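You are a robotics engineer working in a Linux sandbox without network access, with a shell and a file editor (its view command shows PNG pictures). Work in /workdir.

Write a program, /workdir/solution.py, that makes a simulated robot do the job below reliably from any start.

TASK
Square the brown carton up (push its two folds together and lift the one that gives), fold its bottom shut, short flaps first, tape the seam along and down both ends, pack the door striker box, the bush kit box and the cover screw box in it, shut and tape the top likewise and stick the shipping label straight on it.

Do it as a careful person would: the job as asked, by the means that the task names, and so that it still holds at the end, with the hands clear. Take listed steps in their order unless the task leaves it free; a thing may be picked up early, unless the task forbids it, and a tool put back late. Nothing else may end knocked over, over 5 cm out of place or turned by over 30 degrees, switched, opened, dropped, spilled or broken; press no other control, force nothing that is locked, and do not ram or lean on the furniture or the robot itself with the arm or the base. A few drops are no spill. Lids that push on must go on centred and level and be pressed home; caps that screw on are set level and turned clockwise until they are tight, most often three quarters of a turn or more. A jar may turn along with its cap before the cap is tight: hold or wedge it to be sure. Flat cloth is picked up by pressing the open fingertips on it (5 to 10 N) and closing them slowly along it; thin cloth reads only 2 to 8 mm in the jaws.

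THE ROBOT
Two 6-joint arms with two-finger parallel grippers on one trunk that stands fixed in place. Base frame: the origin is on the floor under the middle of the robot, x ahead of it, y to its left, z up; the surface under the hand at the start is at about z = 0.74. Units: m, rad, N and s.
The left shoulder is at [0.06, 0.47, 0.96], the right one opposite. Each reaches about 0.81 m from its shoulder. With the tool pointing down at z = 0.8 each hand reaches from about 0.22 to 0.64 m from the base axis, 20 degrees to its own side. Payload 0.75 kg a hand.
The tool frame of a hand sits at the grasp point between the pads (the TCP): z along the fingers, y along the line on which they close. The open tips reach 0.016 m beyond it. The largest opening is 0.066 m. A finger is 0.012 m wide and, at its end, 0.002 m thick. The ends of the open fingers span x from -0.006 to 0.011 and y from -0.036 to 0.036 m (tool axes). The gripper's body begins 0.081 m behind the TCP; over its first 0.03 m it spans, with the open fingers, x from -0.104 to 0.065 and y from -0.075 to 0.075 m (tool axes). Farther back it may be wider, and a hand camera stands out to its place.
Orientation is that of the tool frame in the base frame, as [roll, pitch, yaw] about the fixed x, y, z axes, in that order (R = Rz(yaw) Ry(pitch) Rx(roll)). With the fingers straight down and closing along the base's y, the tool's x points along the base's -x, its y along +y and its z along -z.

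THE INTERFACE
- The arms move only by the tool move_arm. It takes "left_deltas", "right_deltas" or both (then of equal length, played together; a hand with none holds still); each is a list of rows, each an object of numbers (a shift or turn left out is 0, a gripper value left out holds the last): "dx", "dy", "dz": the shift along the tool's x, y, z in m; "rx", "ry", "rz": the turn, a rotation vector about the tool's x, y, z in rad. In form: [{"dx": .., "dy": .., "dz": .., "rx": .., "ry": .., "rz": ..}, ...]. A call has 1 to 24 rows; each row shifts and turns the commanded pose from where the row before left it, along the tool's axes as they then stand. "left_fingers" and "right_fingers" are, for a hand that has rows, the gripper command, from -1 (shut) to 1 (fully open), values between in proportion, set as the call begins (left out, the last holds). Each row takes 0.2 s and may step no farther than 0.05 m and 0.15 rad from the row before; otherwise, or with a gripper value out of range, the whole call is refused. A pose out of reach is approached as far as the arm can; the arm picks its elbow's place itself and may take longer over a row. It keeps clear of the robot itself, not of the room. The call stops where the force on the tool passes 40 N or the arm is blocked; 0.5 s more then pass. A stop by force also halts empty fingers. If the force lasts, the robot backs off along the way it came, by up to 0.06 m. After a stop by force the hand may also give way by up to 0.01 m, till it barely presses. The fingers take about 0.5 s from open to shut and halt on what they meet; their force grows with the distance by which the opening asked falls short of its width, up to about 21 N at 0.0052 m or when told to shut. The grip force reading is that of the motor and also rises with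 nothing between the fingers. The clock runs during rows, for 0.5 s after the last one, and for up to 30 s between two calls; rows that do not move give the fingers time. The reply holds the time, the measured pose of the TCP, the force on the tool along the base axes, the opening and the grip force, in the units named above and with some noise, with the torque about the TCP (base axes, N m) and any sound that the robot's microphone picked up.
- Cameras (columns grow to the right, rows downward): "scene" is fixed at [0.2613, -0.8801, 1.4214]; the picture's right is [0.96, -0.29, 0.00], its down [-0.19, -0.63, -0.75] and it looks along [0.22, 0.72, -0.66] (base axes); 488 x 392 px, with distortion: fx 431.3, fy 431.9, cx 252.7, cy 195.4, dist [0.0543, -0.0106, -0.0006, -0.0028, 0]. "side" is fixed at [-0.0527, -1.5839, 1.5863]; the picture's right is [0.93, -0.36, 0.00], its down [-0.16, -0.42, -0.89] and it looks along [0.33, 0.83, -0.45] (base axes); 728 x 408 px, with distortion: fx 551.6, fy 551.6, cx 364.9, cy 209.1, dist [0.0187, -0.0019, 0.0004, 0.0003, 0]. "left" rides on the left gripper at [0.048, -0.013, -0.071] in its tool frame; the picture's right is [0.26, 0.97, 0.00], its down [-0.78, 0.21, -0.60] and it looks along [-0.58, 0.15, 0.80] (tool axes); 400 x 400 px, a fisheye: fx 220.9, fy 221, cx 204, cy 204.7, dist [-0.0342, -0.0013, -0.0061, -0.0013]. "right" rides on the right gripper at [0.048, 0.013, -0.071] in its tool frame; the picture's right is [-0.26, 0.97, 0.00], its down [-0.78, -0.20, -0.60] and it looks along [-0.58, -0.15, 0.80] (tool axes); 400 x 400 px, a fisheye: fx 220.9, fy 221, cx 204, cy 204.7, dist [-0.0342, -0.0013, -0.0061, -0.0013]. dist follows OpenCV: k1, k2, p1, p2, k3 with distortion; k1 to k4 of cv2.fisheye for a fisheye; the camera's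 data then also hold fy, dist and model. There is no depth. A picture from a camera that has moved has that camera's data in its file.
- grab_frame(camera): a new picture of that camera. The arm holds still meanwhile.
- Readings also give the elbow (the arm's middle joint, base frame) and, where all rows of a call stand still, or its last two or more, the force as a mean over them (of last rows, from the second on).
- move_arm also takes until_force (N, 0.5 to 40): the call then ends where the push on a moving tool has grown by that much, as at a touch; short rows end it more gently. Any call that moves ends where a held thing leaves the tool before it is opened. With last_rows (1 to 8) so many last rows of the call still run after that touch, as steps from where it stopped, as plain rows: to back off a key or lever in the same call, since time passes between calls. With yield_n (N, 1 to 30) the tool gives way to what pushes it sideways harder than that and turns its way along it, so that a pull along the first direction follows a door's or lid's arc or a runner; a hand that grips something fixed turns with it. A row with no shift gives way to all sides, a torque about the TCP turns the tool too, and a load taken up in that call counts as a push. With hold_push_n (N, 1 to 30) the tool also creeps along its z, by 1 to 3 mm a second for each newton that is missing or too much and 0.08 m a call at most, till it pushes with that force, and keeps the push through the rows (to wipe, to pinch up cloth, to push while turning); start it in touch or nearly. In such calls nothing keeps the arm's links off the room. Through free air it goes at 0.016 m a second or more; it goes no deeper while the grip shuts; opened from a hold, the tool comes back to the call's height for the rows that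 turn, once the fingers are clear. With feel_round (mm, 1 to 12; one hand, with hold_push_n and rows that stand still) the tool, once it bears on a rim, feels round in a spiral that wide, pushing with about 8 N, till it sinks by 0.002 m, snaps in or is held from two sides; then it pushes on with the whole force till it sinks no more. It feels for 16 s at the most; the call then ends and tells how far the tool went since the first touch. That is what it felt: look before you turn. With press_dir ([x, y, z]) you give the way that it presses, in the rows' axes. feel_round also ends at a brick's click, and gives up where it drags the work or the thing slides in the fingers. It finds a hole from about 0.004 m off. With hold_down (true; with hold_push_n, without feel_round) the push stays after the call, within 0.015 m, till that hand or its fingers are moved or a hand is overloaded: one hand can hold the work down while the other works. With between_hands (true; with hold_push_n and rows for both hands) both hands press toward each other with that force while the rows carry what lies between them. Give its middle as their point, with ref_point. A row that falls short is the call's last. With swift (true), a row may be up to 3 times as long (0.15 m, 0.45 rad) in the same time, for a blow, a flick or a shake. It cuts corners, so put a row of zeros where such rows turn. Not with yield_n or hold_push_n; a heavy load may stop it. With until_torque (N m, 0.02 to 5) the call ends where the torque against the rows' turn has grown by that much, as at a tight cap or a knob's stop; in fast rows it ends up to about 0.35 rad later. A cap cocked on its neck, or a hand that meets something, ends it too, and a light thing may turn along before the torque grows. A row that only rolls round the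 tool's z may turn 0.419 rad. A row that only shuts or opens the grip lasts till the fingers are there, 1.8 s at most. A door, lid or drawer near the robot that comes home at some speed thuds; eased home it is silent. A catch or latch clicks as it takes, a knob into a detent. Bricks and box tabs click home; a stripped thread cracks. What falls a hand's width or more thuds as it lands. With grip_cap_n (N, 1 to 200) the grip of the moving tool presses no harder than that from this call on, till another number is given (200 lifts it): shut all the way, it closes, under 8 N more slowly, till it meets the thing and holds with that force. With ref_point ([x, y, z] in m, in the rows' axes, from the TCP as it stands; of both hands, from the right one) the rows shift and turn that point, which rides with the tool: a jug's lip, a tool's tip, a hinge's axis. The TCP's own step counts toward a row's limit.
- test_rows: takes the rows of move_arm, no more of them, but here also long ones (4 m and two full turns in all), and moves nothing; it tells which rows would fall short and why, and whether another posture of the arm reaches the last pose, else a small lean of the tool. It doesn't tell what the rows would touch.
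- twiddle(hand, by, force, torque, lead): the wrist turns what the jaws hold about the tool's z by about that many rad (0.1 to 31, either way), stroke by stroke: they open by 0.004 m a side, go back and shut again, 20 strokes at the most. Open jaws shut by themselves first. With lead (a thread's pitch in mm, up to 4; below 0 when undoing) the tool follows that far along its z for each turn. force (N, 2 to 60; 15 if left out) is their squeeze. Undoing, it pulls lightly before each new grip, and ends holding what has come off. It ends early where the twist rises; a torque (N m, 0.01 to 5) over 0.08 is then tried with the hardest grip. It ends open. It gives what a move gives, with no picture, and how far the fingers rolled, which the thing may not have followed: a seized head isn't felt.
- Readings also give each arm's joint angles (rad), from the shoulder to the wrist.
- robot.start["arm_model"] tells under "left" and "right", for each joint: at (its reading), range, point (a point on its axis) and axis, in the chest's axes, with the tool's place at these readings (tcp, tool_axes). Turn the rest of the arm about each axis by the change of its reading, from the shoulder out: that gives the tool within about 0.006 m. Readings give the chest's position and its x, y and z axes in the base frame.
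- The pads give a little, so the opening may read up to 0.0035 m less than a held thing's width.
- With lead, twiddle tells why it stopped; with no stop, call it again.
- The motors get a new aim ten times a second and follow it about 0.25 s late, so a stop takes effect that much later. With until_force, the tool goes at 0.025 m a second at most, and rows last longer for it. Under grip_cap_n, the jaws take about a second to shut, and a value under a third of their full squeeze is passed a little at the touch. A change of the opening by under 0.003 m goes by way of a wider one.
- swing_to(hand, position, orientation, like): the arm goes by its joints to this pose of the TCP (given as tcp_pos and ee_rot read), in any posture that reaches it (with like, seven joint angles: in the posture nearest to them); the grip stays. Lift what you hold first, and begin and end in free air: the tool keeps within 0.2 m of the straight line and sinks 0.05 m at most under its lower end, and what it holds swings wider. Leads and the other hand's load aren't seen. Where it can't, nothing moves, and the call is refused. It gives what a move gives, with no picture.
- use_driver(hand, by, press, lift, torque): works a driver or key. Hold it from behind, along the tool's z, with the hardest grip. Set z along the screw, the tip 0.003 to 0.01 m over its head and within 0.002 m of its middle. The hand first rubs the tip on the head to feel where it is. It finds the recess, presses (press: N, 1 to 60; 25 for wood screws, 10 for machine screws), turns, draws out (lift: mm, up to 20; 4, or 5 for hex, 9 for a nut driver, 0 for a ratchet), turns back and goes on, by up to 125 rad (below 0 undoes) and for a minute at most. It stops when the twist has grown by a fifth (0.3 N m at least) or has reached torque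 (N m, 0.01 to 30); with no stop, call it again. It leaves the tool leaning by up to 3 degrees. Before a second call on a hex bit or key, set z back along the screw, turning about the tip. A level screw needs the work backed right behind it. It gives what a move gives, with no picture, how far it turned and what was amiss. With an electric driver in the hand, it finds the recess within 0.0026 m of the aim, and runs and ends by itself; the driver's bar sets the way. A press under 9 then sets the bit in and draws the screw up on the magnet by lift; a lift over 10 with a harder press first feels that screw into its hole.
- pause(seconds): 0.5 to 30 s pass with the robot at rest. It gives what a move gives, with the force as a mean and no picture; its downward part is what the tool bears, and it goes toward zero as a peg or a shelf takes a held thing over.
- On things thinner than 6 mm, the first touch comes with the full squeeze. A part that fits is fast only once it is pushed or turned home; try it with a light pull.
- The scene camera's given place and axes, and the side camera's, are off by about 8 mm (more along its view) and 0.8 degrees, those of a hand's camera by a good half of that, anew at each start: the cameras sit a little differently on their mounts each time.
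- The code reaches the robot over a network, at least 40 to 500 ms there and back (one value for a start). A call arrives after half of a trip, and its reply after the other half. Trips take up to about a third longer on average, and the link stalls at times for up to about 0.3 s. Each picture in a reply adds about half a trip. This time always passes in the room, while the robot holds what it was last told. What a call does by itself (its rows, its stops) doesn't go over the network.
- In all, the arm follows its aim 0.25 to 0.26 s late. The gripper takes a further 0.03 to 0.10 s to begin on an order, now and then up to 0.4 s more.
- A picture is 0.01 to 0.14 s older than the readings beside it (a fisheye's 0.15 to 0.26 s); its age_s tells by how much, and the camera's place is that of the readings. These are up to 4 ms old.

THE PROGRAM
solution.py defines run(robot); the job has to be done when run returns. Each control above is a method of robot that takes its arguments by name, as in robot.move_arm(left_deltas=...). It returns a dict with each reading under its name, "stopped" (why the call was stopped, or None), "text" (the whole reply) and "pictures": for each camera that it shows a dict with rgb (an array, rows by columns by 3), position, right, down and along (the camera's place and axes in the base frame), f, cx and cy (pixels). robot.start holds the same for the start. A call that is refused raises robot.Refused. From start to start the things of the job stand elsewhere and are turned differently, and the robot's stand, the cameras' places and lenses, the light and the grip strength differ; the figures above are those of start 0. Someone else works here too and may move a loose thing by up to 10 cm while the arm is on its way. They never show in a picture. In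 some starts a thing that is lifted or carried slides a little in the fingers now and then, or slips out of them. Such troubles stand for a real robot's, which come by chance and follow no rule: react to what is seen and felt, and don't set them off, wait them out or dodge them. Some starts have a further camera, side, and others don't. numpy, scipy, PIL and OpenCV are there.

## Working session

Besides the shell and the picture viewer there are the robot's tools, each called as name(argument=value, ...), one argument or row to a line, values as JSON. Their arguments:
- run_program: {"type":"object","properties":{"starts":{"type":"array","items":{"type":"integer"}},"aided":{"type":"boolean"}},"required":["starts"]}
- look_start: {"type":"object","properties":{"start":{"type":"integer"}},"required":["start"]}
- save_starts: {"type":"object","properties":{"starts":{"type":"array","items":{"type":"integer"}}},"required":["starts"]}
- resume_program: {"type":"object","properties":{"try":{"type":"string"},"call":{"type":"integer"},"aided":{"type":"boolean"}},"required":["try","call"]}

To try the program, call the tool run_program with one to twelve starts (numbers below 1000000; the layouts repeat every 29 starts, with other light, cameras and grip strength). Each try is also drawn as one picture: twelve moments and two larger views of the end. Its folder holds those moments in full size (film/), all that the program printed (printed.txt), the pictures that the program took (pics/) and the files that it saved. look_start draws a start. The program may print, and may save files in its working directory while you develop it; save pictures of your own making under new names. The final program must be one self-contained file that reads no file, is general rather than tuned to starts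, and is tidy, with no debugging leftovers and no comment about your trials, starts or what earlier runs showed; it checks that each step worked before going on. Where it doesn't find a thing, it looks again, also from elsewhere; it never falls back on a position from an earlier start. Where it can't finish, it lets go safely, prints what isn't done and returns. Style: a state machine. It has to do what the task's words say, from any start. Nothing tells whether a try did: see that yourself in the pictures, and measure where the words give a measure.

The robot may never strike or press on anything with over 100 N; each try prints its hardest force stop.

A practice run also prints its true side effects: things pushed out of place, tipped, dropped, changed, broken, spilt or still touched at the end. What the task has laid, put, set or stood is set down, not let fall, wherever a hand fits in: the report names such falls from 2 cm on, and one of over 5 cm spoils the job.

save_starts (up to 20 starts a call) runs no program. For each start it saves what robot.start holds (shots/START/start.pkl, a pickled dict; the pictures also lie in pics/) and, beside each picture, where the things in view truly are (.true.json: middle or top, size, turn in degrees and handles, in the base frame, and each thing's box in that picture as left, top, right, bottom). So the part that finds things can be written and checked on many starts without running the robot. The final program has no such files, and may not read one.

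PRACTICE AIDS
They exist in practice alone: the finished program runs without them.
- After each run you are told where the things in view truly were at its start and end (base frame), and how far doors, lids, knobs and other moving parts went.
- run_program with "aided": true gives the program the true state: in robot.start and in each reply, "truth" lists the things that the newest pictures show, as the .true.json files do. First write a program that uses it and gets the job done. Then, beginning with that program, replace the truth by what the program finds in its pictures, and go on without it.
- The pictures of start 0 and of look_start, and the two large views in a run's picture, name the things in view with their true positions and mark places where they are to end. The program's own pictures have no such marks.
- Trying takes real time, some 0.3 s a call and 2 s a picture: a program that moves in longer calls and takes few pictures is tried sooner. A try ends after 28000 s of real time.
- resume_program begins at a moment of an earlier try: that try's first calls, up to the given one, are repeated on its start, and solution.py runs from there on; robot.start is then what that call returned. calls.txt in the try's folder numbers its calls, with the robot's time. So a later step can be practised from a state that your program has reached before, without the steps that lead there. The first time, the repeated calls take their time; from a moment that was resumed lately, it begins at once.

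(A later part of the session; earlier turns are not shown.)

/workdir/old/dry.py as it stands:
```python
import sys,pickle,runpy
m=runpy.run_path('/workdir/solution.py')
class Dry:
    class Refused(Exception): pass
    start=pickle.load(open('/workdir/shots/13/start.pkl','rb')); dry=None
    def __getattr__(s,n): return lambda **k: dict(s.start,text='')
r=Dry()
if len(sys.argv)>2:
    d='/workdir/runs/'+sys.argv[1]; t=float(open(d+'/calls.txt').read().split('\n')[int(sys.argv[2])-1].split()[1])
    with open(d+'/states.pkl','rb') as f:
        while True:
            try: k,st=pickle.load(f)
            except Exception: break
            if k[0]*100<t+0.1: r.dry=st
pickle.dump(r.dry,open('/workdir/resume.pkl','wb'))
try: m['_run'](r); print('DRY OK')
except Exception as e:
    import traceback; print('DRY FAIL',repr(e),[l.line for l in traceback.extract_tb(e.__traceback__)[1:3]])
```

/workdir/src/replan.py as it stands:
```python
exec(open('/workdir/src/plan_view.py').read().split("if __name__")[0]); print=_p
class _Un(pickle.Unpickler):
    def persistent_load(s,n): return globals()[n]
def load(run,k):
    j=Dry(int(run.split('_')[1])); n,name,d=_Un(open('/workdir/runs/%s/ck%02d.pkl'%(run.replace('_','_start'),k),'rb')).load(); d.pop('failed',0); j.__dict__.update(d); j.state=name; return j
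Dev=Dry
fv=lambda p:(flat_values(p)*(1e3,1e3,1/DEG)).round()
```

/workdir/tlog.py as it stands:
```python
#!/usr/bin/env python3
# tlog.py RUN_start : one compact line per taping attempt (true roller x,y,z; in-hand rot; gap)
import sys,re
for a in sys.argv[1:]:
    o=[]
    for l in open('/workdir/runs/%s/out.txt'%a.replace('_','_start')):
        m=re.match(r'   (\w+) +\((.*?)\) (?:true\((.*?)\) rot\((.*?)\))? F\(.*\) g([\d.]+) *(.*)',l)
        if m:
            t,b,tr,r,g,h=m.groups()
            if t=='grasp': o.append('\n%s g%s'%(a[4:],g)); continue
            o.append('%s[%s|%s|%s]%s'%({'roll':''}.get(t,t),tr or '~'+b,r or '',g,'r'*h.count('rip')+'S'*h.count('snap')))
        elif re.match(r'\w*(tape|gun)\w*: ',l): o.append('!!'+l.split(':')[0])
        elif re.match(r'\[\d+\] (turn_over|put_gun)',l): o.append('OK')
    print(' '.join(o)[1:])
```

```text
truly, parts that move: brown carton back wall turns from 90 (shut) to 0 (open) degrees: 178 at the start, 50.4 to 178 on the way, 92.6 at the end; brown carton back bottom flap turns from 90 (shut) to 0 (open) degrees: 0 at the start, -1.5 to 90.3 on the way, 90 at the end; brown carton front bottom flap turns from 90 (shut) to 0 (open) degrees: 0 at the start, -1.5 to 90.3 on the way, 89.7 at the end; brown carton left wall turns from 90 (shut) to 0 (open) degrees: 2 at the start, 2 to 129.6 on the way, 87.4 at the end; brown carton right wall turns from 90 (shut) to 0 (open) degrees: 2 at the start, 2 to 129.6 on the way, 87.4 at the end; brown carton left bottom flap turns from 90 (shut) to 0 (open) degrees: 0 at the start, 0 to 127.3 on the way, 89.7 at the end; brown carton right bottom flap turns from 90 (shut) to 0 (open) degrees: -0 at the start, -0 to 125.4 on the way, 89.7 at the end; brown carton back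 top flap turns from 90 (shut) to 0 (open) degrees: 0 at the start, -1.2 to 1.8 on the way, 1.8 at the end

start 45: the program ran to its end; ended at 768 s after 446 calls; force stops 0; side effects: none; picture: runs/086_start45/film.png
truly, at the start (base frame, m): brown carton middle [0.47, -0.289, 0.742], turned 11.0 degrees; door striker box middle [0.398, 0.023, 0.761], turned -18.0 degrees; brown carton inside top [0.479, -0.332, 0.818], turned 11.0 degrees; bush kit box middle [0.578, -0.025, 0.758], turned 17.0 degrees; cover screw box middle [0.394, 0.195, 0.755], turned -86.0 degrees; shipping label middle [0.614, 0.156, 0.815], turned -62.0 degrees; brown carton left bottom flap middle [0.452, -0.379, 0.748], turned to 0.0 degrees (shut 90.0, open 0.0); brown carton left wall middle [0.436, -0.295, 0.748], turned to 2.0 degrees (shut 90.0, open 0.0); brown carton front bottom flap middle [0.487, -0.376, 0.742], turned to 0.0 degrees (shut 90.0, open 0.0); brown carton left top flap middle [0.42, -0.212, 0.748], turned to 0.0 degrees (shut 90.0, open 0.0); brown carton front top flap middle [0.454, -0.201, 0.742], turned to 0.0 degrees (shut 90.0, open 0.0); brown carton back wall middle [0.618, -0.261, 0.751], turned to 178.0 degrees (shut 90.0, open 0.0); brown carton back bottom flap middle [0.634, -0.348, 0.751], turned to 0.0 degrees (shut 90.0, open 0.0); red tape gun middle [0.534, -0.566, 0.769], turned 10.0 degrees; brown carton back top flap middle [0.601, -0.174, 0.751], turned to 0.0 degrees (shut 90.0, open 0.0); label feeder middle [0.643, 0.171, 0.777], turned -62.0 degrees
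truly, at the end (base frame, m): brown carton middle [0.305, -0.122, 0.866], turned -59.0 degrees; door striker box middle [0.5, 0.299, 0.761], turned 90.0 degrees; brown carton inside top [0.371, -0.082, 0.911], turned -59.0 degrees; bush kit box middle [0.301, 0.217, 0.758], turned -90.0 degrees; cover screw box middle [0.401, 0.238, 0.755], turned 90.0 degrees; shipping label middle [0.614, 0.156, 0.815], turned -62.0 degrees; brown carton right wall middle [0.43, -0.181, 0.866], turned to 87.4 degrees (shut 90.0, open 0.0); brown carton left wall middle [0.315, 0.011, 0.866], turned to 87.4 degrees (shut 90.0, open 0.0); brown carton right bottom flap middle [0.412, -0.148, 0.913], turned to 89.9 degrees (shut 90.0, open 0.0); brown carton left bottom flap middle [0.333, -0.023, 0.913], turned to 89.9 degrees (shut 90.0, open 0.0); brown carton right top flap middle [0.43, -0.181, 0.782], turned to -0.0 degrees (shut 90.0, open 0.0); brown carton left top flap middle [0.315, 0.011, 0.782], turned to -0.1 degrees (shut 90.0, open 0.0); brown carton back bottom flap middle [0.407, -0.068, 0.917], turned to 90.2 degrees (shut 90.0, open 0.0); brown carton front bottom flap middle [0.338, -0.102, 0.917], turned to 89.6 degrees (shut 90.0, open 0.0); brown carton back wall middle [0.44, -0.049, 0.866], turned to 92.6 degrees (shut 90.0, open 0.0); brown carton back top flap middle [0.44, -0.049, 0.778], turned to 0.7 degrees (shut 90.0, open 0.0)
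truly, parts that move: brown carton left bottom flap turns from 90 (shut) to 0 (open) degrees: 0 at the start, 0 to 127.1 on the way, 89.9 at the end; brown carton left wall turns from 90 (shut) to 0 (open) degrees: 2 at the start, 2 to 129.1 on the way, 87.4 at the end; brown carton front bottom flap turns from 90 (shut) to 0 (open) degrees: 0 at the start, 0 to 90.3 on the way, 89.6 at the end; brown carton left top flap turns from 90 (shut) to 0 (open) degrees: 0 at the start, -0.8 to 0 on the way, -0.1 at the end; brown carton front top flap turns from 90 (shut) to 0 (open) degrees: 0 at the start, -0.4 to 1 on the way, 0.5 at the end; brown carton back wall turns from 90 (shut) to 0 (open) degrees: 178 at the start, 50.9 to 178 on the way, 92.6 at the end; brown carton back bottom flap turns from 90 (shut) to 0 (open) degrees: 0 at the start, 0 to 90.3 on the way, 90.2 at the end; brown carton back top flap turns from 90 (shut) to 0 (open) degrees: 0 at the start, -0.7 to 2 on the way, 0.7 at the end

start 46: the program ran to its end; ended at 710 s after 433 calls; force stops 0; side effects: none; picture: runs/086_start46/film.png
truly, at the start (base frame, m): brown carton middle [0.358, -0.099, 0.742], turned 23.0 degrees; door striker box middle [0.497, 0.349, 0.761], turned 6.0 degrees; brown carton inside top [0.375, -0.14, 0.818], turned 23.0 degrees; bush kit box middle [0.331, 0.19, 0.758], turned 4.0 degrees; cover screw box middle [0.43, 0.155, 0.755], turned 12.0 degrees; shipping label middle [0.613, 0.189, 0.815], turned -67.0 degrees; brown carton left wall middle [0.326, -0.113, 0.748], turned to 2.0 degrees (shut 90.0, open 0.0); brown carton left top flap middle [0.293, -0.034, 0.748], turned to 0.0 degrees (shut 90.0, open 0.0); brown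 carton left bottom flap middle [0.358, -0.191, 0.748], turned to 0.0 degrees (shut 90.0, open 0.0); brown carton front top flap middle [0.324, -0.017, 0.742], turned to 0.0 degrees (shut 90.0, open 0.0); brown carton front bottom flap middle [0.392, -0.181, 0.742], turned to 0.0 degrees (shut 90.0, open 0.0); brown carton back wall middle [0.496, -0.042, 0.751], turned to 178.0 degrees (shut 90.0, open 0.0); brown carton back top flap middle [0.462, 0.04, 0.751], turned to 0.0 degrees (shut 90.0, open 0.0); brown carton back bottom flap middle [0.531, -0.124, 0.751], turned to 0.0 degrees (shut 90.0, open 0.0); brown carton right bottom flap middle [0.562, -0.106, 0.745], turned to 0.4 degrees (shut 90.0, open 0.0); red tape gun middle [0.434, -0.416, 0.769], turned 10.0 degrees
truly, at the end (base frame, m): brown carton middle [0.302, -0.123, 0.866], turned -58.0 degrees; door striker box middle [0.497, 0.349, 0.761], turned 6.0 degrees; brown carton inside top [0.367, -0.081, 0.911], turned -58.0 degrees; bush kit box middle [0.336, 0.28, 0.758], turned -89.0 degrees; cover screw box middle [0.477, 0.243, 0.755], turned -45.0 degrees; shipping label middle [0.613, 0.189, 0.815], turned -67.0 degrees; brown carton left wall middle [0.309, 0.01, 0.866], turned to 87.4 degrees (shut 90.0, open 0.0); brown carton right wall middle [0.429, -0.178, 0.866], turned to 87.4 degrees (shut 90.0, open 0.0); brown carton left bottom flap middle [0.328, -0.023, 0.913], turned to 89.9 degrees (shut 90.0, open 0.0); brown carton right bottom flap middle [0.41, -0.145, 0.913], turned to 89.9 degrees (shut 90.0, open 0.0); brown carton left top flap middle [0.309, 0.01, 0.782], turned to 0.2 degrees (shut 90.0, open 0.0); brown carton right top flap middle [0.429, -0.178, 0.782],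 turned to 0.0 degrees (shut 90.0, open 0.0); brown carton front bottom flap middle [0.334, -0.102, 0.917], turned to 89.9 degrees (shut 90.0, open 0.0); brown carton back bottom flap middle [0.403, -0.066, 0.917], turned to 90.2 degrees (shut 90.0, open 0.0); brown carton back wall middle [0.435, -0.046, 0.866], turned to 92.6 degrees (shut 90.0, open 0.0); brown carton front top flap middle [0.303, -0.122, 0.778], turned to 0.9 degrees (shut 90.0, open 0.0)
truly, parts that move: brown carton left wall turns from 90 (shut) to 0 (open) degrees: 2 at the start, 2 to 128.8 on the way, 87.4 at the end; brown carton left top flap turns from 90 (shut) to 0 (open) degrees: 0 at the start, 0 to 0.3 on the way, 0.2 at the end; brown carton left bottom flap turns from 90 (shut) to 0 (open) degrees: 0 at the start, 0 to 126.7 on the way, 89.9 at the end; brown carton front top flap turns from 90 (shut) to 0 (open) degrees: 0 at the start, -0.8 to 1.3 on the way, 0.9 at the end; brown carton front bottom flap turns from 90 (shut) to 0 (open) degrees: 0 at the start, -1.5 to 90.3 on the way, 89.9 at the end; brown carton back wall turns from 90 (shut) to 0 (open) degrees: 178 at the start, 51.2 to 178 on the way, 92.6 at the end; brown carton back top flap turns from 90 (shut) to 0 (open) degrees: 0 at the start, -0.9 to 2.6 on the way, 0.3 at the end; brown carton back bottom flap turns from 90 (shut) to 0 (open) degrees: 0 at the start, -1.5 to 90.3 on the way, 90.2 at the end

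start 49: the program ran to its end; ended at 797 s after 498 calls; force stops 0; side effects: none; picture: runs/086_start49/film.png
truly, at the start (base frame, m): brown carton middle [0.51, -0.093, 0.742], turned -132.0 degrees; door striker box middle [0.347, 0.185, 0.761], turned 32.0 degrees; brown carton inside top [0.477, -0.063, 0.818], turned -132.0 degrees; bush kit box middle [0.477, 0.166, 0.758], turned -9.0 degrees; cover screw box middle [0.484, 0.303, 0.755], turned 127.0 degrees; shipping label middle [0.587, 0.221, 0.815], turned -112.0 degrees; brown carton back bottom flap middle [0.343, -0.144, 0.751], turned to 0.0 degrees (shut 90.0, open 0.0); brown carton right bottom flap middle [0.323, -0.173, 0.744], turned to -0.0 degrees (shut 90.0, open 0.0); brown carton front bottom flap middle [0.444, -0.033, 0.742], turned to 0.0 degrees (shut 90.0, open 0.0); brown carton left bottom flap middle [0.471, -0.01, 0.748], turned to 0.0 degrees (shut 90.0, open 0.0); brown carton back wall middle [0.409, -0.204, 0.751], turned to 178.0 degrees (shut 90.0, open 0.0); brown carton right wall middle [0.386, -0.23, 0.744], turned to 2.0 degrees (shut 90.0, open 0.0); brown carton left wall middle [0.534, -0.067, 0.748], turned to 2.0 degrees (shut 90.0, open 0.0); label feeder middle [0.618, 0.209, 0.777], turned -112.0 degrees; brown carton back top flap middle [0.475, -0.263, 0.751], turned to 0.0 degrees (shut 90.0, open 0.0); brown carton right top flap middle [0.449, -0.287, 0.744], turned to -0.0 degrees (shut 90.0, open 0.0)
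truly, at the end (base frame, m): brown carton middle [0.296, -0.113, 0.866], turned -63.0 degrees; door striker box middle [0.314, 0.22, 0.761], turned -91.0 degrees; brown carton inside top [0.365, -0.077, 0.911], turned -63.0 degrees; bush kit box middle [0.356, 0.316, 0.758], turned 90.0 degrees; cover screw box middle [0.484, 0.303, 0.755], turned 127.0 degrees; shipping label middle [0.587, 0.221, 0.815], turned -112.0 degrees; brown carton right wall middle [0.417, -0.178, 0.866], turned to 88.6 degrees (shut 90.0, open 0.0); brown carton left wall middle [0.314, 0.02, 0.866], turned to 88.6 degrees (shut 90.0, open 0.0); brown carton left bottom flap middle [0.331, -0.014, 0.913], turned to 89.9 degrees (shut 90.0, open 0.0); brown carton right bottom flap middle [0.4, -0.144, 0.913], turned to 89.9 degrees (shut 90.0, open 0.0); brown carton right top flap middle [0.417, -0.178, 0.782], turned to -0.0 degrees (shut 90.0, open 0.0); brown carton left top flap middle [0.314, 0.02, 0.782], turned to 0.0 degrees (shut 90.0, open 0.0); brown carton front bottom flap middle [0.33, -0.095, 0.917], turned to 89.7 degrees (shut 90.0, open 0.0); brown carton back bottom flap middle [0.4, -0.062, 0.917], turned to 90.2 degrees (shut 90.0, open 0.0); brown carton back wall middle [0.434, -0.045, 0.866], turned to 91.4 degrees (shut 90.0, open 0.0); brown carton back top flap middle [0.434, -0.045, 0.778], turned to 1.4 degrees (shut 90.0, open 0.0)
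truly, parts that move: brown carton back bottom flap turns from 90 (shut) to 0 (open) degrees: 0 at the start, 0 to 90.3 on the way, 90.2 at the end; brown carton right bottom flap turns from 90 (shut) to 0 (open) degrees: -0 at the start, -0 to 126.9 on the way, 89.9 at the end; brown carton front bottom flap turns from 90 (shut) to 0 (open) degrees: 0 at the start, 0 to 90.3 on the way, 89.7 at the end; brown carton left bottom flap turns from 90 (shut) to 0 (open) degrees: 0 at the start, 0 to 127 on the way, 89.9 at the end; brown carton back wall turns from 90 (shut) to 0 (open) degrees: 178 at the start, 50.7 to 178 on the way, 91.4 at the end; brown carton right wall turns from 90 (shut) to 0 (open) degrees: 2 at the start, 2 to 129.3 on the way, 88.6 at the end; brown carton left wall turns from 90 (shut) to 0 (open) degrees: 2 at the start, 2 to 129.3 on the way, 88.6 at the end; brown carton back top flap turns from 90 (shut) to 0 (open) degrees: 0 at the start, -0.7 to 1.5 on the way, 1.4 at the end

start 51: the program ran to its end; ended at 345 s after 252 calls; force stops 0; side effects: none; picture: runs/086_start51/film.png
truly, at the start (base frame, m): brown carton middle [0.401, -0.192, 0.742], turned -104.0 degrees; door striker box middle [0.293, 0.035, 0.761], turned 87.0 degrees; brown carton inside top [0.357, -0.182, 0.818], turned -104.0 degrees; bush kit box middle [0.474, 0.089, 0.758], turned -78.0 degrees; cover screw box middle [0.378, 0.067, 0.755], turned -62.0 degrees; shipping label middle [0.552, 0.124, 0.815], turned -97.0 degrees; brown carton front bottom flap middle [0.314, -0.171, 0.742], turned to 0.0 degrees (shut 90.0, open 0.0); brown carton left bottom flap middle [0.327, -0.138, 0.748], turned to 0.0 degrees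 (shut 90.0, open 0.0); brown carton left wall middle [0.409, -0.158, 0.748], turned to 2.0 degrees (shut 90.0, open 0.0); brown carton back wall middle [0.365, -0.338, 0.751], turned to 178.0 degrees (shut 90.0, open 0.0); brown carton back bottom flap middle [0.279, -0.317, 0.751], turned to 0.0 degrees (shut 90.0, open 0.0); brown carton left top flap middle [0.492, -0.178, 0.748], turned to 0.0 degrees (shut 90.0, open 0.0); brown carton front top flap middle [0.487, -0.213, 0.742], turned to 0.0 degrees (shut 90.0, open 0.0); brown carton right bottom flap middle [0.275, -0.352, 0.744], turned to -0.0 degrees (shut 90.0, open 0.0); brown carton right wall middle [0.357, -0.372, 0.744], turned to 2.0 degrees (shut 90.0, open 0.0); brown carton back top flap middle [0.452, -0.359, 0.751], turned to 0.0 degrees (shut 90.0, open 0.0)
truly, at the end (base frame, m): brown carton middle [0.407, -0.173, 0.742], turned -105.0 degrees; door striker box middle [0.34, 0.235, 0.761], turned -1.0 degrees; brown carton inside top [0.364, -0.161, 0.818], turned -105.0 degrees; bush kit box middle [0.378, 0.332, 0.758], turned -179.0 degrees; cover screw box middle [0.478, 0.256, 0.755], turned 135.0 degrees; shipping label middle [0.552, 0.124, 0.815], turned -97.0 degrees; brown carton left wall middle [0.417, -0.139, 0.748], turned to 2.0 degrees (shut 90.0, open 0.0); brown carton left bottom flap middle [0.335, -0.116, 0.748], turned to 0.0 degrees (shut 90.0, open 0.0); brown carton front bottom flap middle [0.322, -0.149, 0.742], turned to 0.0 degrees (shut 90.0, open 0.0); brown carton back wall middle [0.367, -0.317, 0.751], turned to 178.0 degrees (shut 90.0, open 0.0); brown carton back bottom flap middle [0.282, -0.293, 0.751], turned to 0.0 degrees (shut 90.0, open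 0.0); brown carton left top flap middle [0.499, -0.161, 0.748], turned to 0.0 degrees (shut 90.0, open 0.0); brown carton front top flap middle [0.493, -0.196, 0.742], turned to 0.0 degrees (shut 90.0, open 0.0); brown carton right wall middle [0.358, -0.351, 0.744], turned to 2.0 degrees (shut 90.0, open 0.0); brown carton back top flap middle [0.453, -0.341, 0.751], turned to 0.0 degrees (shut 90.0, open 0.0); brown carton right bottom flap middle [0.276, -0.328, 0.744], turned to -0.0 degrees (shut 90.0, open 0.0)
truly, parts that move: brown carton front bottom flap turns from 90 (shut) to 0 (open) degrees: 0 at the start, 0 to 0 on the way, 0 at the end; brown carton left bottom flap turns from 90 (shut) to 0 (open) degrees: 0 at the start, 0 to 0 on the way, 0 at the end; brown carton left wall turns from 90 (shut) to 0 (open) degrees: 2 at the start, 2 to 2 on the way, 2 at the end; brown carton back wall turns from 90 (shut) to 0 (open) degrees: 178 at the start, 178 to 178 on the way, 178 at the end; brown carton back bottom flap turns from 90 (shut) to 0 (open) degrees: 0 at the start, 0 to 0 on the way, 0 at the end; brown carton left top flap turns from 90 (shut) to 0 (open) degrees: 0 at the start, 0 to 0 on the way, 0 at the end; brown carton front top flap turns from 90 (shut) to 0 (open) degrees: 0 at the start, 0 to 0 on the way, 0 at the end; brown carton right bottom flap turns from 90 (shut) to 0 (open) degrees: -0 at the start, -0 to -0 on the way, -0 at the end

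start 55: the program ran to its end; ended at 666 s after 432 calls; force stops 1, the hardest at 40 N; side effects: none; picture: runs/086_start55/film.png
truly, at the start (base frame, m): brown carton middle [0.438, -0.111, 0.742], turned -95.0 degrees; door striker box middle [0.311, 0.192, 0.761], turned -82.0 degrees; brown carton inside top [0.394, -0.108, 0.818], turned -95.0 degrees; bush kit box middle [0.511, 0.098, 0.758], turned -88.0 degrees; cover screw box middle [0.437, 0.116, 0.755], turned 19.0 degrees; shipping label middle [0.588, 0.13, 0.815], turned -90.0 degrees; brown carton left bottom flap middle [0.357, -0.069, 0.748], turned to 0.0 degrees (shut 90.0, open 0.0); brown carton front bottom flap middle [0.35, -0.104, 0.742], turned to 0.0 degrees (shut 90.0, open 0.0); brown carton left wall middle [0.441, -0.076, 0.748], turned to 2.0 degrees (shut 90.0, open 0.0); brown carton back bottom flap middle [0.337, -0.253, 0.751], turned to 0.0 degrees (shut 90.0, open 0.0); brown carton back wall middle [0.426, -0.261, 0.751], turned to 178.0 degrees (shut 90.0, open 0.0); brown carton right bottom flap middle [0.338, -0.289, 0.744], turned to -0.0 degrees (shut 90.0, open 0.0); brown carton left top flap middle [0.526, -0.084, 0.748], turned to 0.0 degrees (shut 90.0, open 0.0); brown carton right wall middle [0.423, -0.296, 0.744], turned to 2.0 degrees (shut 90.0, open 0.0); brown carton front top flap middle [0.527, -0.119, 0.742], turned to 0.0 degrees (shut 90.0, open 0.0); brown carton back top flap middle [0.514, -0.268, 0.751], turned to 0.0 degrees (shut 90.0, open 0.0)
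truly, at the end (base frame, m): brown carton middle [0.304, -0.115, 0.866], turned -64.0 degrees; door striker box middle [0.34, 0.242, 0.761], turned -180.0 degrees; brown carton inside top [0.373, -0.082, 0.911], turned -64.0 degrees; bush kit box middle [0.561, 0.281, 0.758], turned 135.0 degrees; cover screw box middle [0.474, 0.228, 0.755], turned 135.0 degrees; shipping label middle [0.59, 0.13, 0.815], turned -91.0 degrees; brown carton right wall middle [0.423, -0.183, 0.866], turned to 89.1 degrees (shut 90.0, open 0.0); brown carton left wall middle [0.324, 0.018, 0.866], turned to 89.1 degrees (shut 90.0, open 0.0); brown carton right bottom flap middle [0.407, -0.148, 0.913], turned to 89.9 degrees (shut 90.0, open 0.0); brown carton left bottom flap middle [0.341, -0.017, 0.913], turned to 89.9 degrees (shut 90.0, open 0.0); brown carton left top flap middle [0.324, 0.018, 0.782], turned to 0.0 degrees (shut 90.0, open 0.0); brown carton right top flap middle [0.423, -0.183, 0.782], turned to -0.0 degrees (shut 90.0, open 0.0); brown carton back bottom flap middle [0.409, -0.066, 0.917], turned to 90.2 degrees (shut 90.0, open 0.0); brown carton front bottom flap middle [0.338, -0.099, 0.917], turned to 90.0 degrees (shut 90.0, open 0.0); brown carton back wall middle [0.443, -0.05, 0.866], turned to 90.9 degrees (shut 90.0, open 0.0); brown carton back top flap middle [0.442, -0.05, 0.778], turned to 1.3 degrees (shut 90.0, open 0.0)
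truly, parts that move: brown carton left bottom flap turns from 90 (shut) to 0 (open) degrees: 0 at the start, 0 to 125.7 on the way, 89.9 at the end; brown carton front bottom flap turns from 90 (shut) to 0 (open) degrees: 0 at the start, 0 to 90.3 on the way, 90 at the end; brown carton left wall turns from 90 (shut) to 0 (open) degrees: 2 at the start, 2 to 129.2 on the way, 89.1 at the end; brown carton back bottom flap turns from 90 (shut) to 0 (open) degrees: 0 at the start, 0 to 90.3 on the way, 90.2 at the end; brown carton back wall turns from 90 (shut) to 0 (open) degrees: 178 at the start, 50.8 to 178 on the way, 90.9 at the end; brown carton right bottom flap turns from 90 (shut) to 0 (open) degrees: -0 at the start, -0 to 127 on the way, 89.9 at the end; brown carton left top flap turns from 90 (shut) to 0 (open) degrees: 0 at the start, 0 to 0 on the way, 0 at the end; brown carton right wall turns from 90 (shut) to 0 (open) degrees: 2 at the start, 2 to 129.2 on the way, 89.1 at the end

start 56: the program ran to its end; ended at 552 s after 336 calls; force stops 0; side effects: none; picture: runs/086_start56/film.png
truly, at the start (base frame, m): brown carton middle [0.449, -0.287, 0.742], turned -114.0 degrees; door striker box middle [0.333, -0.015, 0.761], turned -105.0 degrees; brown carton inside top [0.408, -0.269, 0.818], turned -114.0 degrees; bush kit box middle [0.61, -0.12, 0.758], turned 70.0 degrees; cover screw box middle [0.531, 0.181, 0.755], turned 19.0 degrees; shipping label middle [0.504, 0.021, 0.815], turned -73.0 degrees; brown carton back wall middle [0.387, -0.424, 0.751], turned to 178.0 degrees (shut 90.0, open 0.0); brown carton back bottom flap middle [0.306, -0.388, 0.751], turned to 0.0 degrees (shut 90.0, open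 0.0); label feeder middle [0.536, 0.031, 0.777], turned -73.0 degrees; brown carton right bottom flap middle [0.296, -0.421, 0.744], turned to -0.0 degrees (shut 90.0, open 0.0); brown carton back top flap middle [0.468, -0.46, 0.751], turned to 0.0 degrees (shut 90.0, open 0.0); brown carton front bottom flap middle [0.368, -0.251, 0.742], turned to 0.0 degrees (shut 90.0, open 0.0); brown carton left wall middle [0.463, -0.255, 0.748], turned to 2.0 degrees (shut 90.0, open 0.0); brown carton left bottom flap middle [0.385, -0.22, 0.748], turned to 0.0 degrees (shut 90.0, open 0.0); brown carton front top flap middle [0.53, -0.324, 0.742], turned to 0.0 degrees (shut 90.0, open 0.0); brown carton left top flap middle [0.541, -0.29, 0.748], turned to 0.0 degrees (shut 90.0, open 0.0)
truly, at the end (base frame, m): brown carton middle [0.301, -0.126, 0.866], turned -57.0 degrees; door striker box middle [0.331, 0.241, 0.761], turned 179.0 degrees; brown carton inside top [0.365, -0.084, 0.911], turned -57.0 degrees; bush kit box middle [0.473, 0.279, 0.758], turned -90.0 degrees; cover screw box middle [0.531, 0.181, 0.755], turned 19.0 degrees; shipping label middle [0.504, 0.042, 0.815], turned -78.0 degrees; brown carton right wall middle [0.428, -0.181, 0.866], turned to 87.6 degrees (shut 90.0, open 0.0); brown carton left wall middle [0.307, 0.007, 0.866], turned to 87.6 degrees (shut 90.0, open 0.0); brown carton right bottom flap middle [0.408, -0.148, 0.913], turned to 90.0 degrees (shut 90.0, open 0.0); brown carton left bottom flap middle [0.326, -0.026, 0.913], turned to 90.0 degrees (shut 90.0, open 0.0); brown carton right top flap middle [0.427, -0.181, 0.782], turned to -0.0 degrees (shut 90.0, open 0.0); brown carton left top flap middle [0.307, 0.007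, 0.782], turned to 0.0 degrees (shut 90.0, open 0.0); brown carton back bottom flap middle [0.401, -0.069, 0.917], turned to 90.3 degrees (shut 90.0, open 0.0); brown carton front bottom flap middle [0.333, -0.105, 0.917], turned to 90.2 degrees (shut 90.0, open 0.0); brown carton back wall middle [0.433, -0.048, 0.866], turned to 92.4 degrees (shut 90.0, open 0.0); brown carton back top flap middle [0.433, -0.048, 0.778], turned to -0.1 degrees (shut 90.0, open 0.0)
truly, parts that move: brown carton back wall turns from 90 (shut) to 0 (open) degrees: 178 at the start, 56.2 to 178 on the way, 92.4 at the end; brown carton back bottom flap turns from 90 (shut) to 0 (open) degrees: 0 at the start, -1.5 to 90.3 on the way, 90.3 at the end; brown carton right bottom flap turns from 90 (shut) to 0 (open) degrees: -0 at the start, -0 to 127.3 on the way, 90 at the end; brown carton back top flap turns from 90 (shut) to 0 (open) degrees: 0 at the start, -0.9 to 1.3 on the way, -0.1 at the end; brown carton front bottom flap turns from 90 (shut) to 0 (open) degrees: 0 at the start, -1.5 to 90.3 on the way, 90.2 at the end; brown carton left wall turns from 90 (shut) to 0 (open) degrees: 2 at the start, 2 to 123.8 on the way, 87.6 at the end; brown carton left bottom flap turns from 90 (shut) to 0 (open) degrees: 0 at the start, 0 to 126.6 on the way, 90 at the end; brown carton front top flap turns from 90 (shut) to 0 (open) degrees: 0 at the start, -0.4 to 1.3 on the way, 1.1 at the end

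start 31: the program ran to its end; ended at 529 s after 331 calls; force stops 0; side effects: none; picture: runs/086_start31/film.png
truly, at the start (base frame, m): brown carton middle [0.352, -0.196, 0.742], turned -97.0 degrees; door striker box middle [0.319, 0.141, 0.761], turned 40.0 degrees; brown carton inside top [0.307, -0.191, 0.818], turned -97.0 degrees; bush kit box middle [0.297, 0.02, 0.758], turned 54.0 degrees; cover screw box middle [0.431, 0.047, 0.755], turned -76.0 degrees; shipping label middle [0.579, 0.089, 0.815], turned -100.0 degrees; brown carton left wall middle [0.356, -0.161, 0.748], turned to 2.0 degrees (shut 90.0, open 0.0); brown carton back wall middle [0.333, -0.345, 0.751], turned to 178.0 degrees (shut 90.0, open 0.0); brown carton left top flap middle [0.44, -0.172, 0.748], turned to 0.0 degrees (shut 90.0, open 0.0); brown carton front top flap middle [0.44, -0.208, 0.742], turned to 0.0 degrees (shut 90.0, open 0.0); brown carton left bottom flap middle [0.272, -0.151, 0.748], turned to 0.0 degrees (shut 90.0, open 0.0); brown carton front bottom flap middle [0.264, -0.185, 0.742], turned to 0.0 degrees (shut 90.0, open 0.0); brown carton back top flap middle [0.421, -0.356, 0.751], turned to 0.0 degrees (shut 90.0, open 0.0); brown carton back bottom flap middle [0.244, -0.334, 0.751], turned to 0.0 degrees (shut 90.0, open 0.0); brown carton right wall middle [0.328, -0.38, 0.744], turned to 2.0 degrees (shut 90.0, open 0.0); brown carton right top flap middle [0.412, -0.391, 0.744], turned to -0.0 degrees (shut 90.0, open 0.0)
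truly, at the end (base frame, m): brown carton middle [0.308, -0.127, 0.866], turned -58.0 degrees; door striker box middle [0.439, 0.319, 0.761], turned 0.0 degrees; brown carton inside top [0.373, -0.086, 0.911], turned -58.0 degrees; bush kit box middle [0.317, 0.278, 0.758], turned -89.0 degrees; cover screw box middle [0.479, 0.201, 0.755], turned 136.0 degrees; shipping label middle [0.579, 0.089, 0.815], turned -100.0 degrees; brown carton left wall middle [0.315, 0.007, 0.866], turned to 88.1 degrees (shut 90.0, open 0.0); brown carton right wall middle [0.433, -0.183, 0.866], turned to 88.1 degrees (shut 90.0, open 0.0); brown carton left bottom flap middle [0.334, -0.026, 0.913], turned to 89.9 degrees (shut 90.0, open 0.0); brown carton right bottom flap middle [0.414, -0.15, 0.913], turned to 89.9 degrees (shut 90.0, open 0.0); brown carton right top flap middle [0.433, -0.183, 0.782], turned to -0.0 degrees (shut 90.0, open 0.0); brown carton left top flap middle [0.315, 0.007, 0.782], turned to 0.0 degrees (shut 90.0, open 0.0); brown carton front bottom flap middle [0.34, -0.106, 0.917], turned to 90.2 degrees (shut 90.0, open 0.0); brown carton back bottom flap middle [0.408, -0.069, 0.917], turned to 90.2 degrees (shut 90.0, open 0.0); brown carton back wall middle [0.441, -0.049, 0.866], turned to 91.9 degrees (shut 90.0, open 0.0); brown carton back top flap middle [0.441, -0.049, 0.778], turned to 0.1 degrees (shut 90.0, open 0.0)
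truly, parts that move: brown carton left wall turns from 90 (shut) to 0 (open) degrees: 2 at the start, 2 to 129.9 on the way, 88.1 at the end; brown carton back wall turns from 90 (shut) to 0 (open) degrees: 178 at the start, 50.1 to 178 on the way, 91.9 at the end; brown carton left top flap turns from 90 (shut) to 0 (open) degrees: 0 at the start, 0 to 0 on the way, 0 at the end; brown carton front top flap turns from 90 (shut) to 0 (open) degrees: 0 at the start, -0.2 to 1.3 on the way, 1.1 at the end; brown carton left bottom flap turns from 90 (shut) to 0 (open) degrees: 0 at the start, 0 to 127.2 on the way, 89.9 at the end; brown carton front bottom flap turns from 90 (shut) to 0 (open) degrees: 0 at the start, 0 to 90.3 on the way, 90.2 at the end; brown carton back top flap turns from 90 (shut) to 0 (open) degrees: 0 at the start, -0.4 to 0.5 on the way, 0.1 at the end; brown carton back bottom flap turns from 90 (shut) to 0 (open) degrees: 0 at the start, 0 to 90.3 on the way, 90.2 at the end

start 32: the program ran to its end; ended at 634 s after 342 calls; force stops 0; side effects: none; picture: runs/086_start32/film.png
truly, at the start (base frame, m): brown carton middle [0.35, -0.185, 0.742], turned -99.0 degrees; door striker box middle [0.355, 0.272, 0.761], turned 19.0 degrees; brown carton inside top [0.306, -0.177, 0.818], turned -99.0 degrees; bush kit box middle [0.442, 0.128, 0.758], turned -56.0 degrees; cover screw box middle [0.325, 0.024, 0.755], turned -62.0 degrees; shipping label middle [0.552, 0.192, 0.815], turned -113.0 degrees; brown carton left wall middle [0.356, -0.15, 0.748], turned to 2.0 degrees (shut 90.0, open 0.0); brown carton left top flap middle [0.44, -0.164, 0.748], turned to 0.0 degrees (shut 90.0, open 0.0);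 brown carton front top flap middle [0.438, -0.199, 0.742], turned to 0.0 degrees (shut 90.0, open 0.0); brown carton left bottom flap middle [0.272, -0.136, 0.748], turned to 0.0 degrees (shut 90.0, open 0.0); brown carton front bottom flap middle [0.262, -0.17, 0.742], turned to 0.0 degrees (shut 90.0, open 0.0); brown carton back wall middle [0.326, -0.333, 0.751], turned to 178.0 degrees (shut 90.0, open 0.0); brown carton back top flap middle [0.413, -0.347, 0.751], turned to 0.0 degrees (shut 90.0, open 0.0); brown carton back bottom flap middle [0.238, -0.318, 0.751], turned to 0.0 degrees (shut 90.0, open 0.0); brown carton right wall middle [0.32, -0.367, 0.744], turned to 2.0 degrees (shut 90.0, open 0.0); brown carton right top flap middle [0.404, -0.381, 0.744], turned to -0.0 degrees (shut 90.0, open 0.0)
truly, at the end (base frame, m): brown carton middle [0.314, -0.121, 0.866], turned -60.0 degrees; brown carton inside top [0.381, -0.082, 0.911], turned -60.0 degrees; shipping label middle [0.552, 0.192, 0.815], turned -113.0 degrees; brown carton left wall middle [0.325, 0.014, 0.866], turned to 89.5 degrees (shut 90.0, open 0.0); brown carton right wall middle [0.437, -0.179, 0.866], turned to 89.5 degrees (shut 90.0, open 0.0); brown carton left bottom flap middle [0.344, -0.019, 0.913], turned to 89.9 degrees (shut 90.0, open 0.0); brown carton right bottom flap middle [0.418, -0.146, 0.913], turned to 89.9 degrees (shut 90.0, open 0.0); brown carton left top flap middle [0.325, 0.014, 0.782], turned to 0.0 degrees (shut 90.0, open 0.0); brown carton right top flap middle [0.437, -0.179, 0.782], turned to -0.0 degrees (shut 90.0, open 0.0); brown carton front bottom flap middle [0.347, -0.102, 0.917], turned to 90.2 degrees (shut 90.0, open 0.0); brown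 carton back bottom flap middle [0.415, -0.064, 0.917], turned to 90.2 degrees (shut 90.0, open 0.0); brown carton back wall middle [0.448, -0.045, 0.866], turned to 90.5 degrees (shut 90.0, open 0.0); brown carton front top flap middle [0.315, -0.12, 0.778], turned to 1.3 degrees (shut 90.0, open 0.0); brown carton back top flap middle [0.448, -0.044, 0.778], turned to -0.3 degrees (shut 90.0, open 0.0); red tape gun middle [0.569, -0.557, 0.769], turned 77.0 degrees; label feeder middle [0.582, 0.179, 0.777], turned -113.0 degrees
truly, parts that move: brown carton left wall turns from 90 (shut) to 0 (open) degrees: 2 at the start, 2 to 129 on the way, 89.5 at the end; brown carton left top flap turns from 90 (shut) to 0 (open) degrees: 0 at the start, 0 to 0 on the way, 0 at the end; brown carton front top flap turns from 90 (shut) to 0 (open) degrees: 0 at the start, -0.5 to 2 on the way, 1.3 at the end; brown carton left bottom flap turns from 90 (shut) to 0 (open) degrees: 0 at the start, 0 to 126.9 on the way, 89.9 at the end; brown carton front bottom flap turns from 90 (shut) to 0 (open) degrees: 0 at the start, 0 to 90.3 on the way, 90.2 at the end; brown carton back wall turns from 90 (shut) to 0 (open) degrees: 178 at the start, 51 to 178 on the way, 90.5 at the end; brown carton back top flap turns from 90 (shut) to 0 (open) degrees: 0 at the start, -1.2 to 1.7 on the way, -0.3 at the end; brown carton back bottom flap turns from 90 (shut) to 0 (open) degrees: 0 at the start, 0 to 90.3 on the way, 90.2 at the end

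start 35: the program ran to its end; ended at 481 s after 290 calls; force stops 0; side effects: none; picture: runs/086_start35/film.png
truly, at the start (base frame, m): brown carton middle [0.44, -0.125, 0.742], turned -90.0 degrees; door striker box middle [0.448, 0.115, 0.761], turned -111.0 degrees; brown carton inside top [0.395, -0.125, 0.818], turned -90.0 degrees; bush kit box middle [0.497, 0.229, 0.758], turned 11.0 degrees; cover screw box middle [0.334, 0.223, 0.755], turned -104.0 degrees; shipping label middle [0.588, 0.13, 0.815], turned -90.0 degrees; brown carton left bottom flap middle [0.355, -0.09, 0.748], turned to 0.0 degrees (shut 90.0, open 0.0); brown carton front bottom flap middle [0.351, -0.125, 0.742], turned to 0.0 degrees (shut 90.0, open 0.0); brown carton left wall middle [0.44, -0.09, 0.748], turned to 2.0 degrees (shut 90.0, open 0.0); brown carton back bottom flap middle [0.351, -0.275, 0.751], turned to 0.0 degrees (shut 90.0, open 0.0); brown carton back wall middle [0.44, -0.275, 0.751], turned to 178.0 degrees (shut 90.0, open 0.0); brown carton right bottom flap middle [0.355, -0.31, 0.744], turned to -0.0 degrees (shut 90.0, open 0.0); brown carton left top flap middle [0.525, -0.09, 0.748], turned to 0.0 degrees (shut 90.0, open 0.0); brown carton front top flap middle [0.529, -0.125, 0.742], turned to 0.0 degrees (shut 90.0, open 0.0); brown carton right wall middle [0.44, -0.31, 0.744], turned to 2.0 degrees (shut 90.0, open 0.0); label feeder middle [0.621, 0.13, 0.777], turned -90.0 degrees
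truly, at the end (base frame, m): brown carton middle [0.3, -0.127, 0.866], turned -58.0 degrees; door striker box middle [0.454, 0.342, 0.761], turned -179.0 degrees; brown carton inside top [0.365, -0.086, 0.911], turned -58.0 degrees; bush kit box middle [0.497, 0.229, 0.758], turned 11.0 degrees; cover screw box middle [0.334, 0.223, 0.755], turned -104.0 degrees; shipping label middle [0.588, 0.13, 0.815], turned -90.0 degrees; brown carton left wall middle [0.307, 0.006, 0.866], turned to 87.8 degrees (shut 90.0, open 0.0); brown carton right wall middle [0.426, -0.183, 0.866], turned to 87.8 degrees (shut 90.0, open 0.0); brown carton left bottom flap middle [0.326, -0.027, 0.913], turned to 89.9 degrees (shut 90.0, open 0.0); brown carton right bottom flap middle [0.407, -0.15, 0.913], turned to 89.9 degrees (shut 90.0, open 0.0); brown carton left top flap middle [0.307, 0.006, 0.782], turned to 0.0 degrees (shut 90.0, open 0.0); brown carton right top flap middle [0.426, -0.183, 0.782], turned to -0.0 degrees (shut 90.0, open 0.0); brown carton front bottom flap middle [0.332, -0.107, 0.917], turned to 90.2 degrees (shut 90.0, open 0.0); brown carton back bottom flap middle [0.4, -0.07, 0.917], turned to 90.2 degrees (shut 90.0, open 0.0); brown carton back wall middle [0.433, -0.049, 0.866], turned to 92.2 degrees (shut 90.0, open 0.0); brown carton front top flap middle [0.301, -0.127, 0.778], turned to 1.1 degrees (shut 90.0, open 0.0)
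truly, parts that move: brown carton left bottom flap turns from 90 (shut) to 0 (open) degrees: 0 at the start, 0 to 126.9 on the way, 89.9 at the end; brown carton front bottom flap turns from 90 (shut) to 0 (open) degrees: 0 at the start, -1.5 to 90.3 on the way, 90.2 at the end; brown carton left wall turns from 90 (shut) to 0 (open) degrees: 2 at the start, 2 to 129.1 on the way, 87.8 at the end; brown carton back bottom flap turns from 90 (shut) to 0 (open) degrees: 0 at the start, -1.5 to 90.3 on the way, 90.2 at the end; brown carton back wall turns from 90 (shut) to 0 (open) degrees: 178 at the start, 50.9 to 178 on the way, 92.2 at the end; brown carton right bottom flap turns from 90 (shut) to 0 (open) degrees: -0 at the start, -0 to 126.6 on the way, 89.9 at the end; brown carton left top flap turns from 90 (shut) to 0 (open) degrees: 0 at the start, 0 to 0 on the way, 0 at the end; brown carton front top flap turns from 90 (shut) to 0 (open) degrees: 0 at the start, -0.4 to 1.2 on the way, 1.1 at the end
```

```bash
cd /workdir; for s in 31 32 35 36 38 44 45 46 49 51 55 56; do echo "$s: $(grep -E '^[a-z_]+: ' runs/086_start$s/out.txt | cut -c1-70 | tr '\n' '|')"; done; grep -v " OK " dry1.txt | cut -c1-250; wc -l dry1.txt; ./tlog.py 086_38 086_44 086_36 | cut -c1-700
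```

```text
31: 
32: make_room: the left arm was stopped on its way|
35: 
36: 
38: lay_gun_down: a move was stopped: stopped in row 11 (right hand): the |take_gun: the tape gun cannot be measured|take_gun: the tape gun cannot be measured|take_gun: the tape gun cannot be measured|
44: check_tape: the tape has a gap|tape_seam: the tape gun sits askew in the fingers|check_tape: the tape has a gap|tape_seam: the tape does not run on along the seam|
45: tape_seam: the tape does not run on along the seam|check_tape: the tape has a gap|tape_seam: the tape does not run on along the seam|check_tape: the tape has a gap|
46: tape_seam: the tape does not run on along the seam|check_tape: the tape has a gap|
49: check_tape: the tape has a gap|check_tape: the tape has a gap|
51: set_at_station: the carton does not stand as it should|set_at_station: the carton does not stand as it should|set_at_station: the carton does not stand as it should|set_at_station: the carton does not stand as it should|
55: square_up: the left arm was stopped on its way|tape_seam: the tape does not run on along the seam|check_tape: the tape has a gap|
56: 
58 dry1.txt
38 g21.8 up[7,-199,-23|0,0,0|21.8] [1,-129,-32|-1,0,0|21.8]r [3,-125,4|0,1,1|21.8]rr [1,-126,3|0,0,2|21.8]rr land[-5,-89,12|-1,-1,0|21.8] [2,3,12|3,-1,0|21.8]rrr [-5,111,11|-2,-1,0|21.8]rrr round[-2,132,-6|3,-2,0|21.8] [2,123,-8|2,-2,-1|21.8] [2,122,-44|3,-2,-1|21.8] [0,137,-44|3,-2,-1|21.8] round[13,129,2|0,3,2|21.8] [15,119,4|0,2,1|21.8] [15,120,4|-1,2,6|22.4] [12,135,-33|0,3,2|21.8] [13,126,-40|0,3,1|21.8]S [10,140,-35|-1,3,1|21.8]S !!lay_gun_down !!take_gun !!take_gun !!take_gun
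44 g21.7 up[2,-198,-27|-1,0,0|21.7] [2,-130,-34|0,1,0|21.7]r [0,-130,-16|0,1,5|22.7]rr [0,-129,-12|0,1,5|22.7]rr land[0,-94,13|2,-1,0|21.7] [2,-4,12|3,-1,0|21.7]rrr [-3,101,12|-1,-2,0|21.7]rrr round[-4,130,-9|0,-2,-1|21.7] [-6,123,-16|1,-3,-1|21.7] [-6,122,-56|1,-3,-2|22.0] [-7,134,-53|0,-3,-2|22.0] round[-4,131,-4|-1,-3,-1|22.0] [0,123,-14|-1,-3,-4|22.7] [1,123,-65|-1,-3,-10|24.1] [-3,145,-65|0,-3,-10|24.5] [5,135,-58|-1,-2,-10|24.5] [5,134,-54|0,-3,-9|24.5] [-2,169,-51|-1,-2,-8|23.8] [3,198,-50|0,-2,-8|23.8]S [3,210,-50|0,-2,-9|23.8]S !!check_tape 
44 g21.7 up[-18,-194,-24|1,-7,0|21.7] [-11,-130,-35|1,-7,1|21.7]r [-23,-132,-8|-1,-11,3|22.4]rr [-22,-132,-11|-1,-11,4|22.4]rr !!tape_seam !!check_tape 
44 g21.7 up[-7,-191,-27|0,0,0|21.7] [1,-130,-36|0,0,1|21.7] [1,-129,-33|0,0,1|21.7] [2,-130,-34|0,0,2|21.7]r [-1,-130,-3|-1,-1,3|22.0]rr [0,-135,-2|-1,0,3|22.0]rr land[1,-97,16|4,-2,0|21.7] [-4,-4,13|2,-2,0|21.7]S !!tape_seam
36 g21.9 up[2,-190,-26|2,0,0|21.6] [8,-128,-36|2,0,0|21.9]r [10,-128,-12|2,1,4|22.2]rr [7,-130,-13|2,0,4|22.2]rr land[11,-94,13|3,1,1|21.9] [13,-3,12|5,1,0|21.9]rrr [11,101,12|5,1,0|21.9]rrr round[3,129,-12|2,0,0|21.6] [7,123,-13|2,0,-1|21.9] [9,123,-49|3,0,-1|21.9] [6,131,-51|3,0,-1|21.9] round[9,129,-4|3,1,0|21.9] [11,123,-15|3,1,-2|22.5]r [12,124,-61|3,0,-6|23.1]r [13,129,-54|2,1,-6|23.4]r [16,130,-52|3,0,-6|23.4]r [9,163,-49|2,1,-6|23.4]r [9,191,-48|3,0,-5|23.4]r [9,230,-47|3,1,-5|23.4]rS [8,245,-47|2,1,-6|23.4]rS OK
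```

```bash
cd /workdir && export OMP_NUM_THREADS=1 OPENBLAS_NUM_THREADS=1; ./tlog.py 086_45 086_46 086_55 086_49 086_31 086_32 086_35 086_56 | sed 's/ round.*//; s/|21\.[0-9]//g' | cut -c1-330; ./tapes.py 086
```

```text
45 g21.6 up[1,-193,-27|9,1,1] [11,-130,-38|9,1,1]r [9,-130,-2|8,0,1]rr [5,-131,-2|7,0,2]rr land[8,-94,15|8,0,0] [9,-2,12|10,0,1]rr [5,106,12|8,0,0]S !!tape_seam !!check_tape 
45 g21.6 up[-1,-193,-24|8,0,0] [7,-130,-36|7,0,0]r [9,-125,6|8,0,1]rr [9,-129,3|8,0,1]rr land[4,-92,13|8,-1,1] [4,2,13|8,-1,0]rrr [-1,105,13|4,-1,0]rS !!tape_seam !!check_tape
46 g21.7 up[6,-196,-26|0,0,1] [5,-130,-38|0,0,1] [6,-130,-38|0,1,1] [5,-129,-37|0,0,1]r [4,-125,5|0,1,1]rr [6,-131,3|0,1,1]rr land[2,-92,13|0,-1,0] [0,3,13|0,-1,0]rrr [2,105,12|0,0,1]S !!tape_seam !!check_tape 
46 g21.7 up[6,-197,-27|0,0,1] [4,-130,-36|0,1,0]r [2,-126,2|0,0,1]rr [4,-129,1|0,1,1]rr land[4,-91,12|1,0,1] [5,1,13|3,0,0]rrr [2,106,13|1,0,0]rrr
55 g21.6 up[-2,-191,-28|1,1,0] [7,-126,-32|1,1,0] [7,-127,-34|1,1,1] [6,-127,-34|0,1,1]r [4,-119,5|0,0,2]rr [8,-122,3|0,1,2]rr land[-2,-85,13|-3,0,0] [3,7,12|2,0,1]rr [-1,113,10|0,0,0]S !!tape_seam !!check_tape 
55 g21.8 up[0,-190,-27|0,0,0] [0,-127,-33|0,0,0]r [-1,-123,5|-1,0,1]rr [2,-125,3|0,0,1]rr land[-1,-84,12|1,-1,0] [1,3,12|1,0,0]rrr [0,107,12|1,-1,0]rrr
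49 g21.7 up[-4,-190,-29|3,1,1] [6,-128,-40|3,1,1] [8,-127,-37|3,1,1] [5,-127,-38|3,0,2]r [5,-127,-2|3,1,2]rr [2,-130,-3|3,0,2]rrr land[4,-94,12|3,1,1] [5,-4,13|3,0,1]rrr [5,99,12|2,0,1]r
49 g21.7 up[-2,-190,-29|2,1,1] [4,-127,-35|2,1,0]r [6,-128,-1|2,1,2]rr [4,-131,-2|2,1,2]rr land[5,-96,12|3,0,1] [0,-1,13|0,-1,0]rr [3,99,12|1,0,1]rrr
49 g21.7 up[-2,-192,-28|3,1,1] [4,-128,-38|2,1,1]r [4,-129,-5|2,0,2]rr [7,-132,-4|3,1,2]rr land[5,-95,12|3,0,1] [0,-2,13|0,-1,0]rr [4,99,12|2,0,1]rrr
31 g21.7 up[2,-192,-23|0,-1,0] [4,-129,-35|0,-1,0]r [4,-122,5|0,-1,1]rr [5,-124,6|0,-1,0]rr land[0,-81,12|2,-1,0] [-4,7,13|0,-2,-1]rrr [-6,118,6|2,-1,-1]rrr
32 g21.7 up[8,-191,-23|5,0,1] [12,-127,-39|6,0,0]r [11,-126,-5|5,0,2]rr [11,-130,-3|6,0,2]rr land[5,-88,12|5,-1,0] [5,2,12|6,-1,0]rrr [5,106,12|6,-1,0]rrr
35 g21.8 up[2,-193,-23|0,-1,0] [2,-130,-33|0,-1,0]r [5,-124,5|0,0,1]rr [6,-125,5|1,0,0]rr land[2,-88,12|1,0,0] [0,4,12|2,-1,0]rr [-6,117,8|-1,-1,-1]rrr
56 g21.7 up[2,-194,-29|3,1,1] [4,-130,-39|2,0,1]r [7,-129,-1|2,0,1]rr [3,-130,0|2,0,1]rr land[5,-97,12|2,0,0] [5,-6,12|2,0,0]rrr [6,97,12|2,0,0]rrr
```

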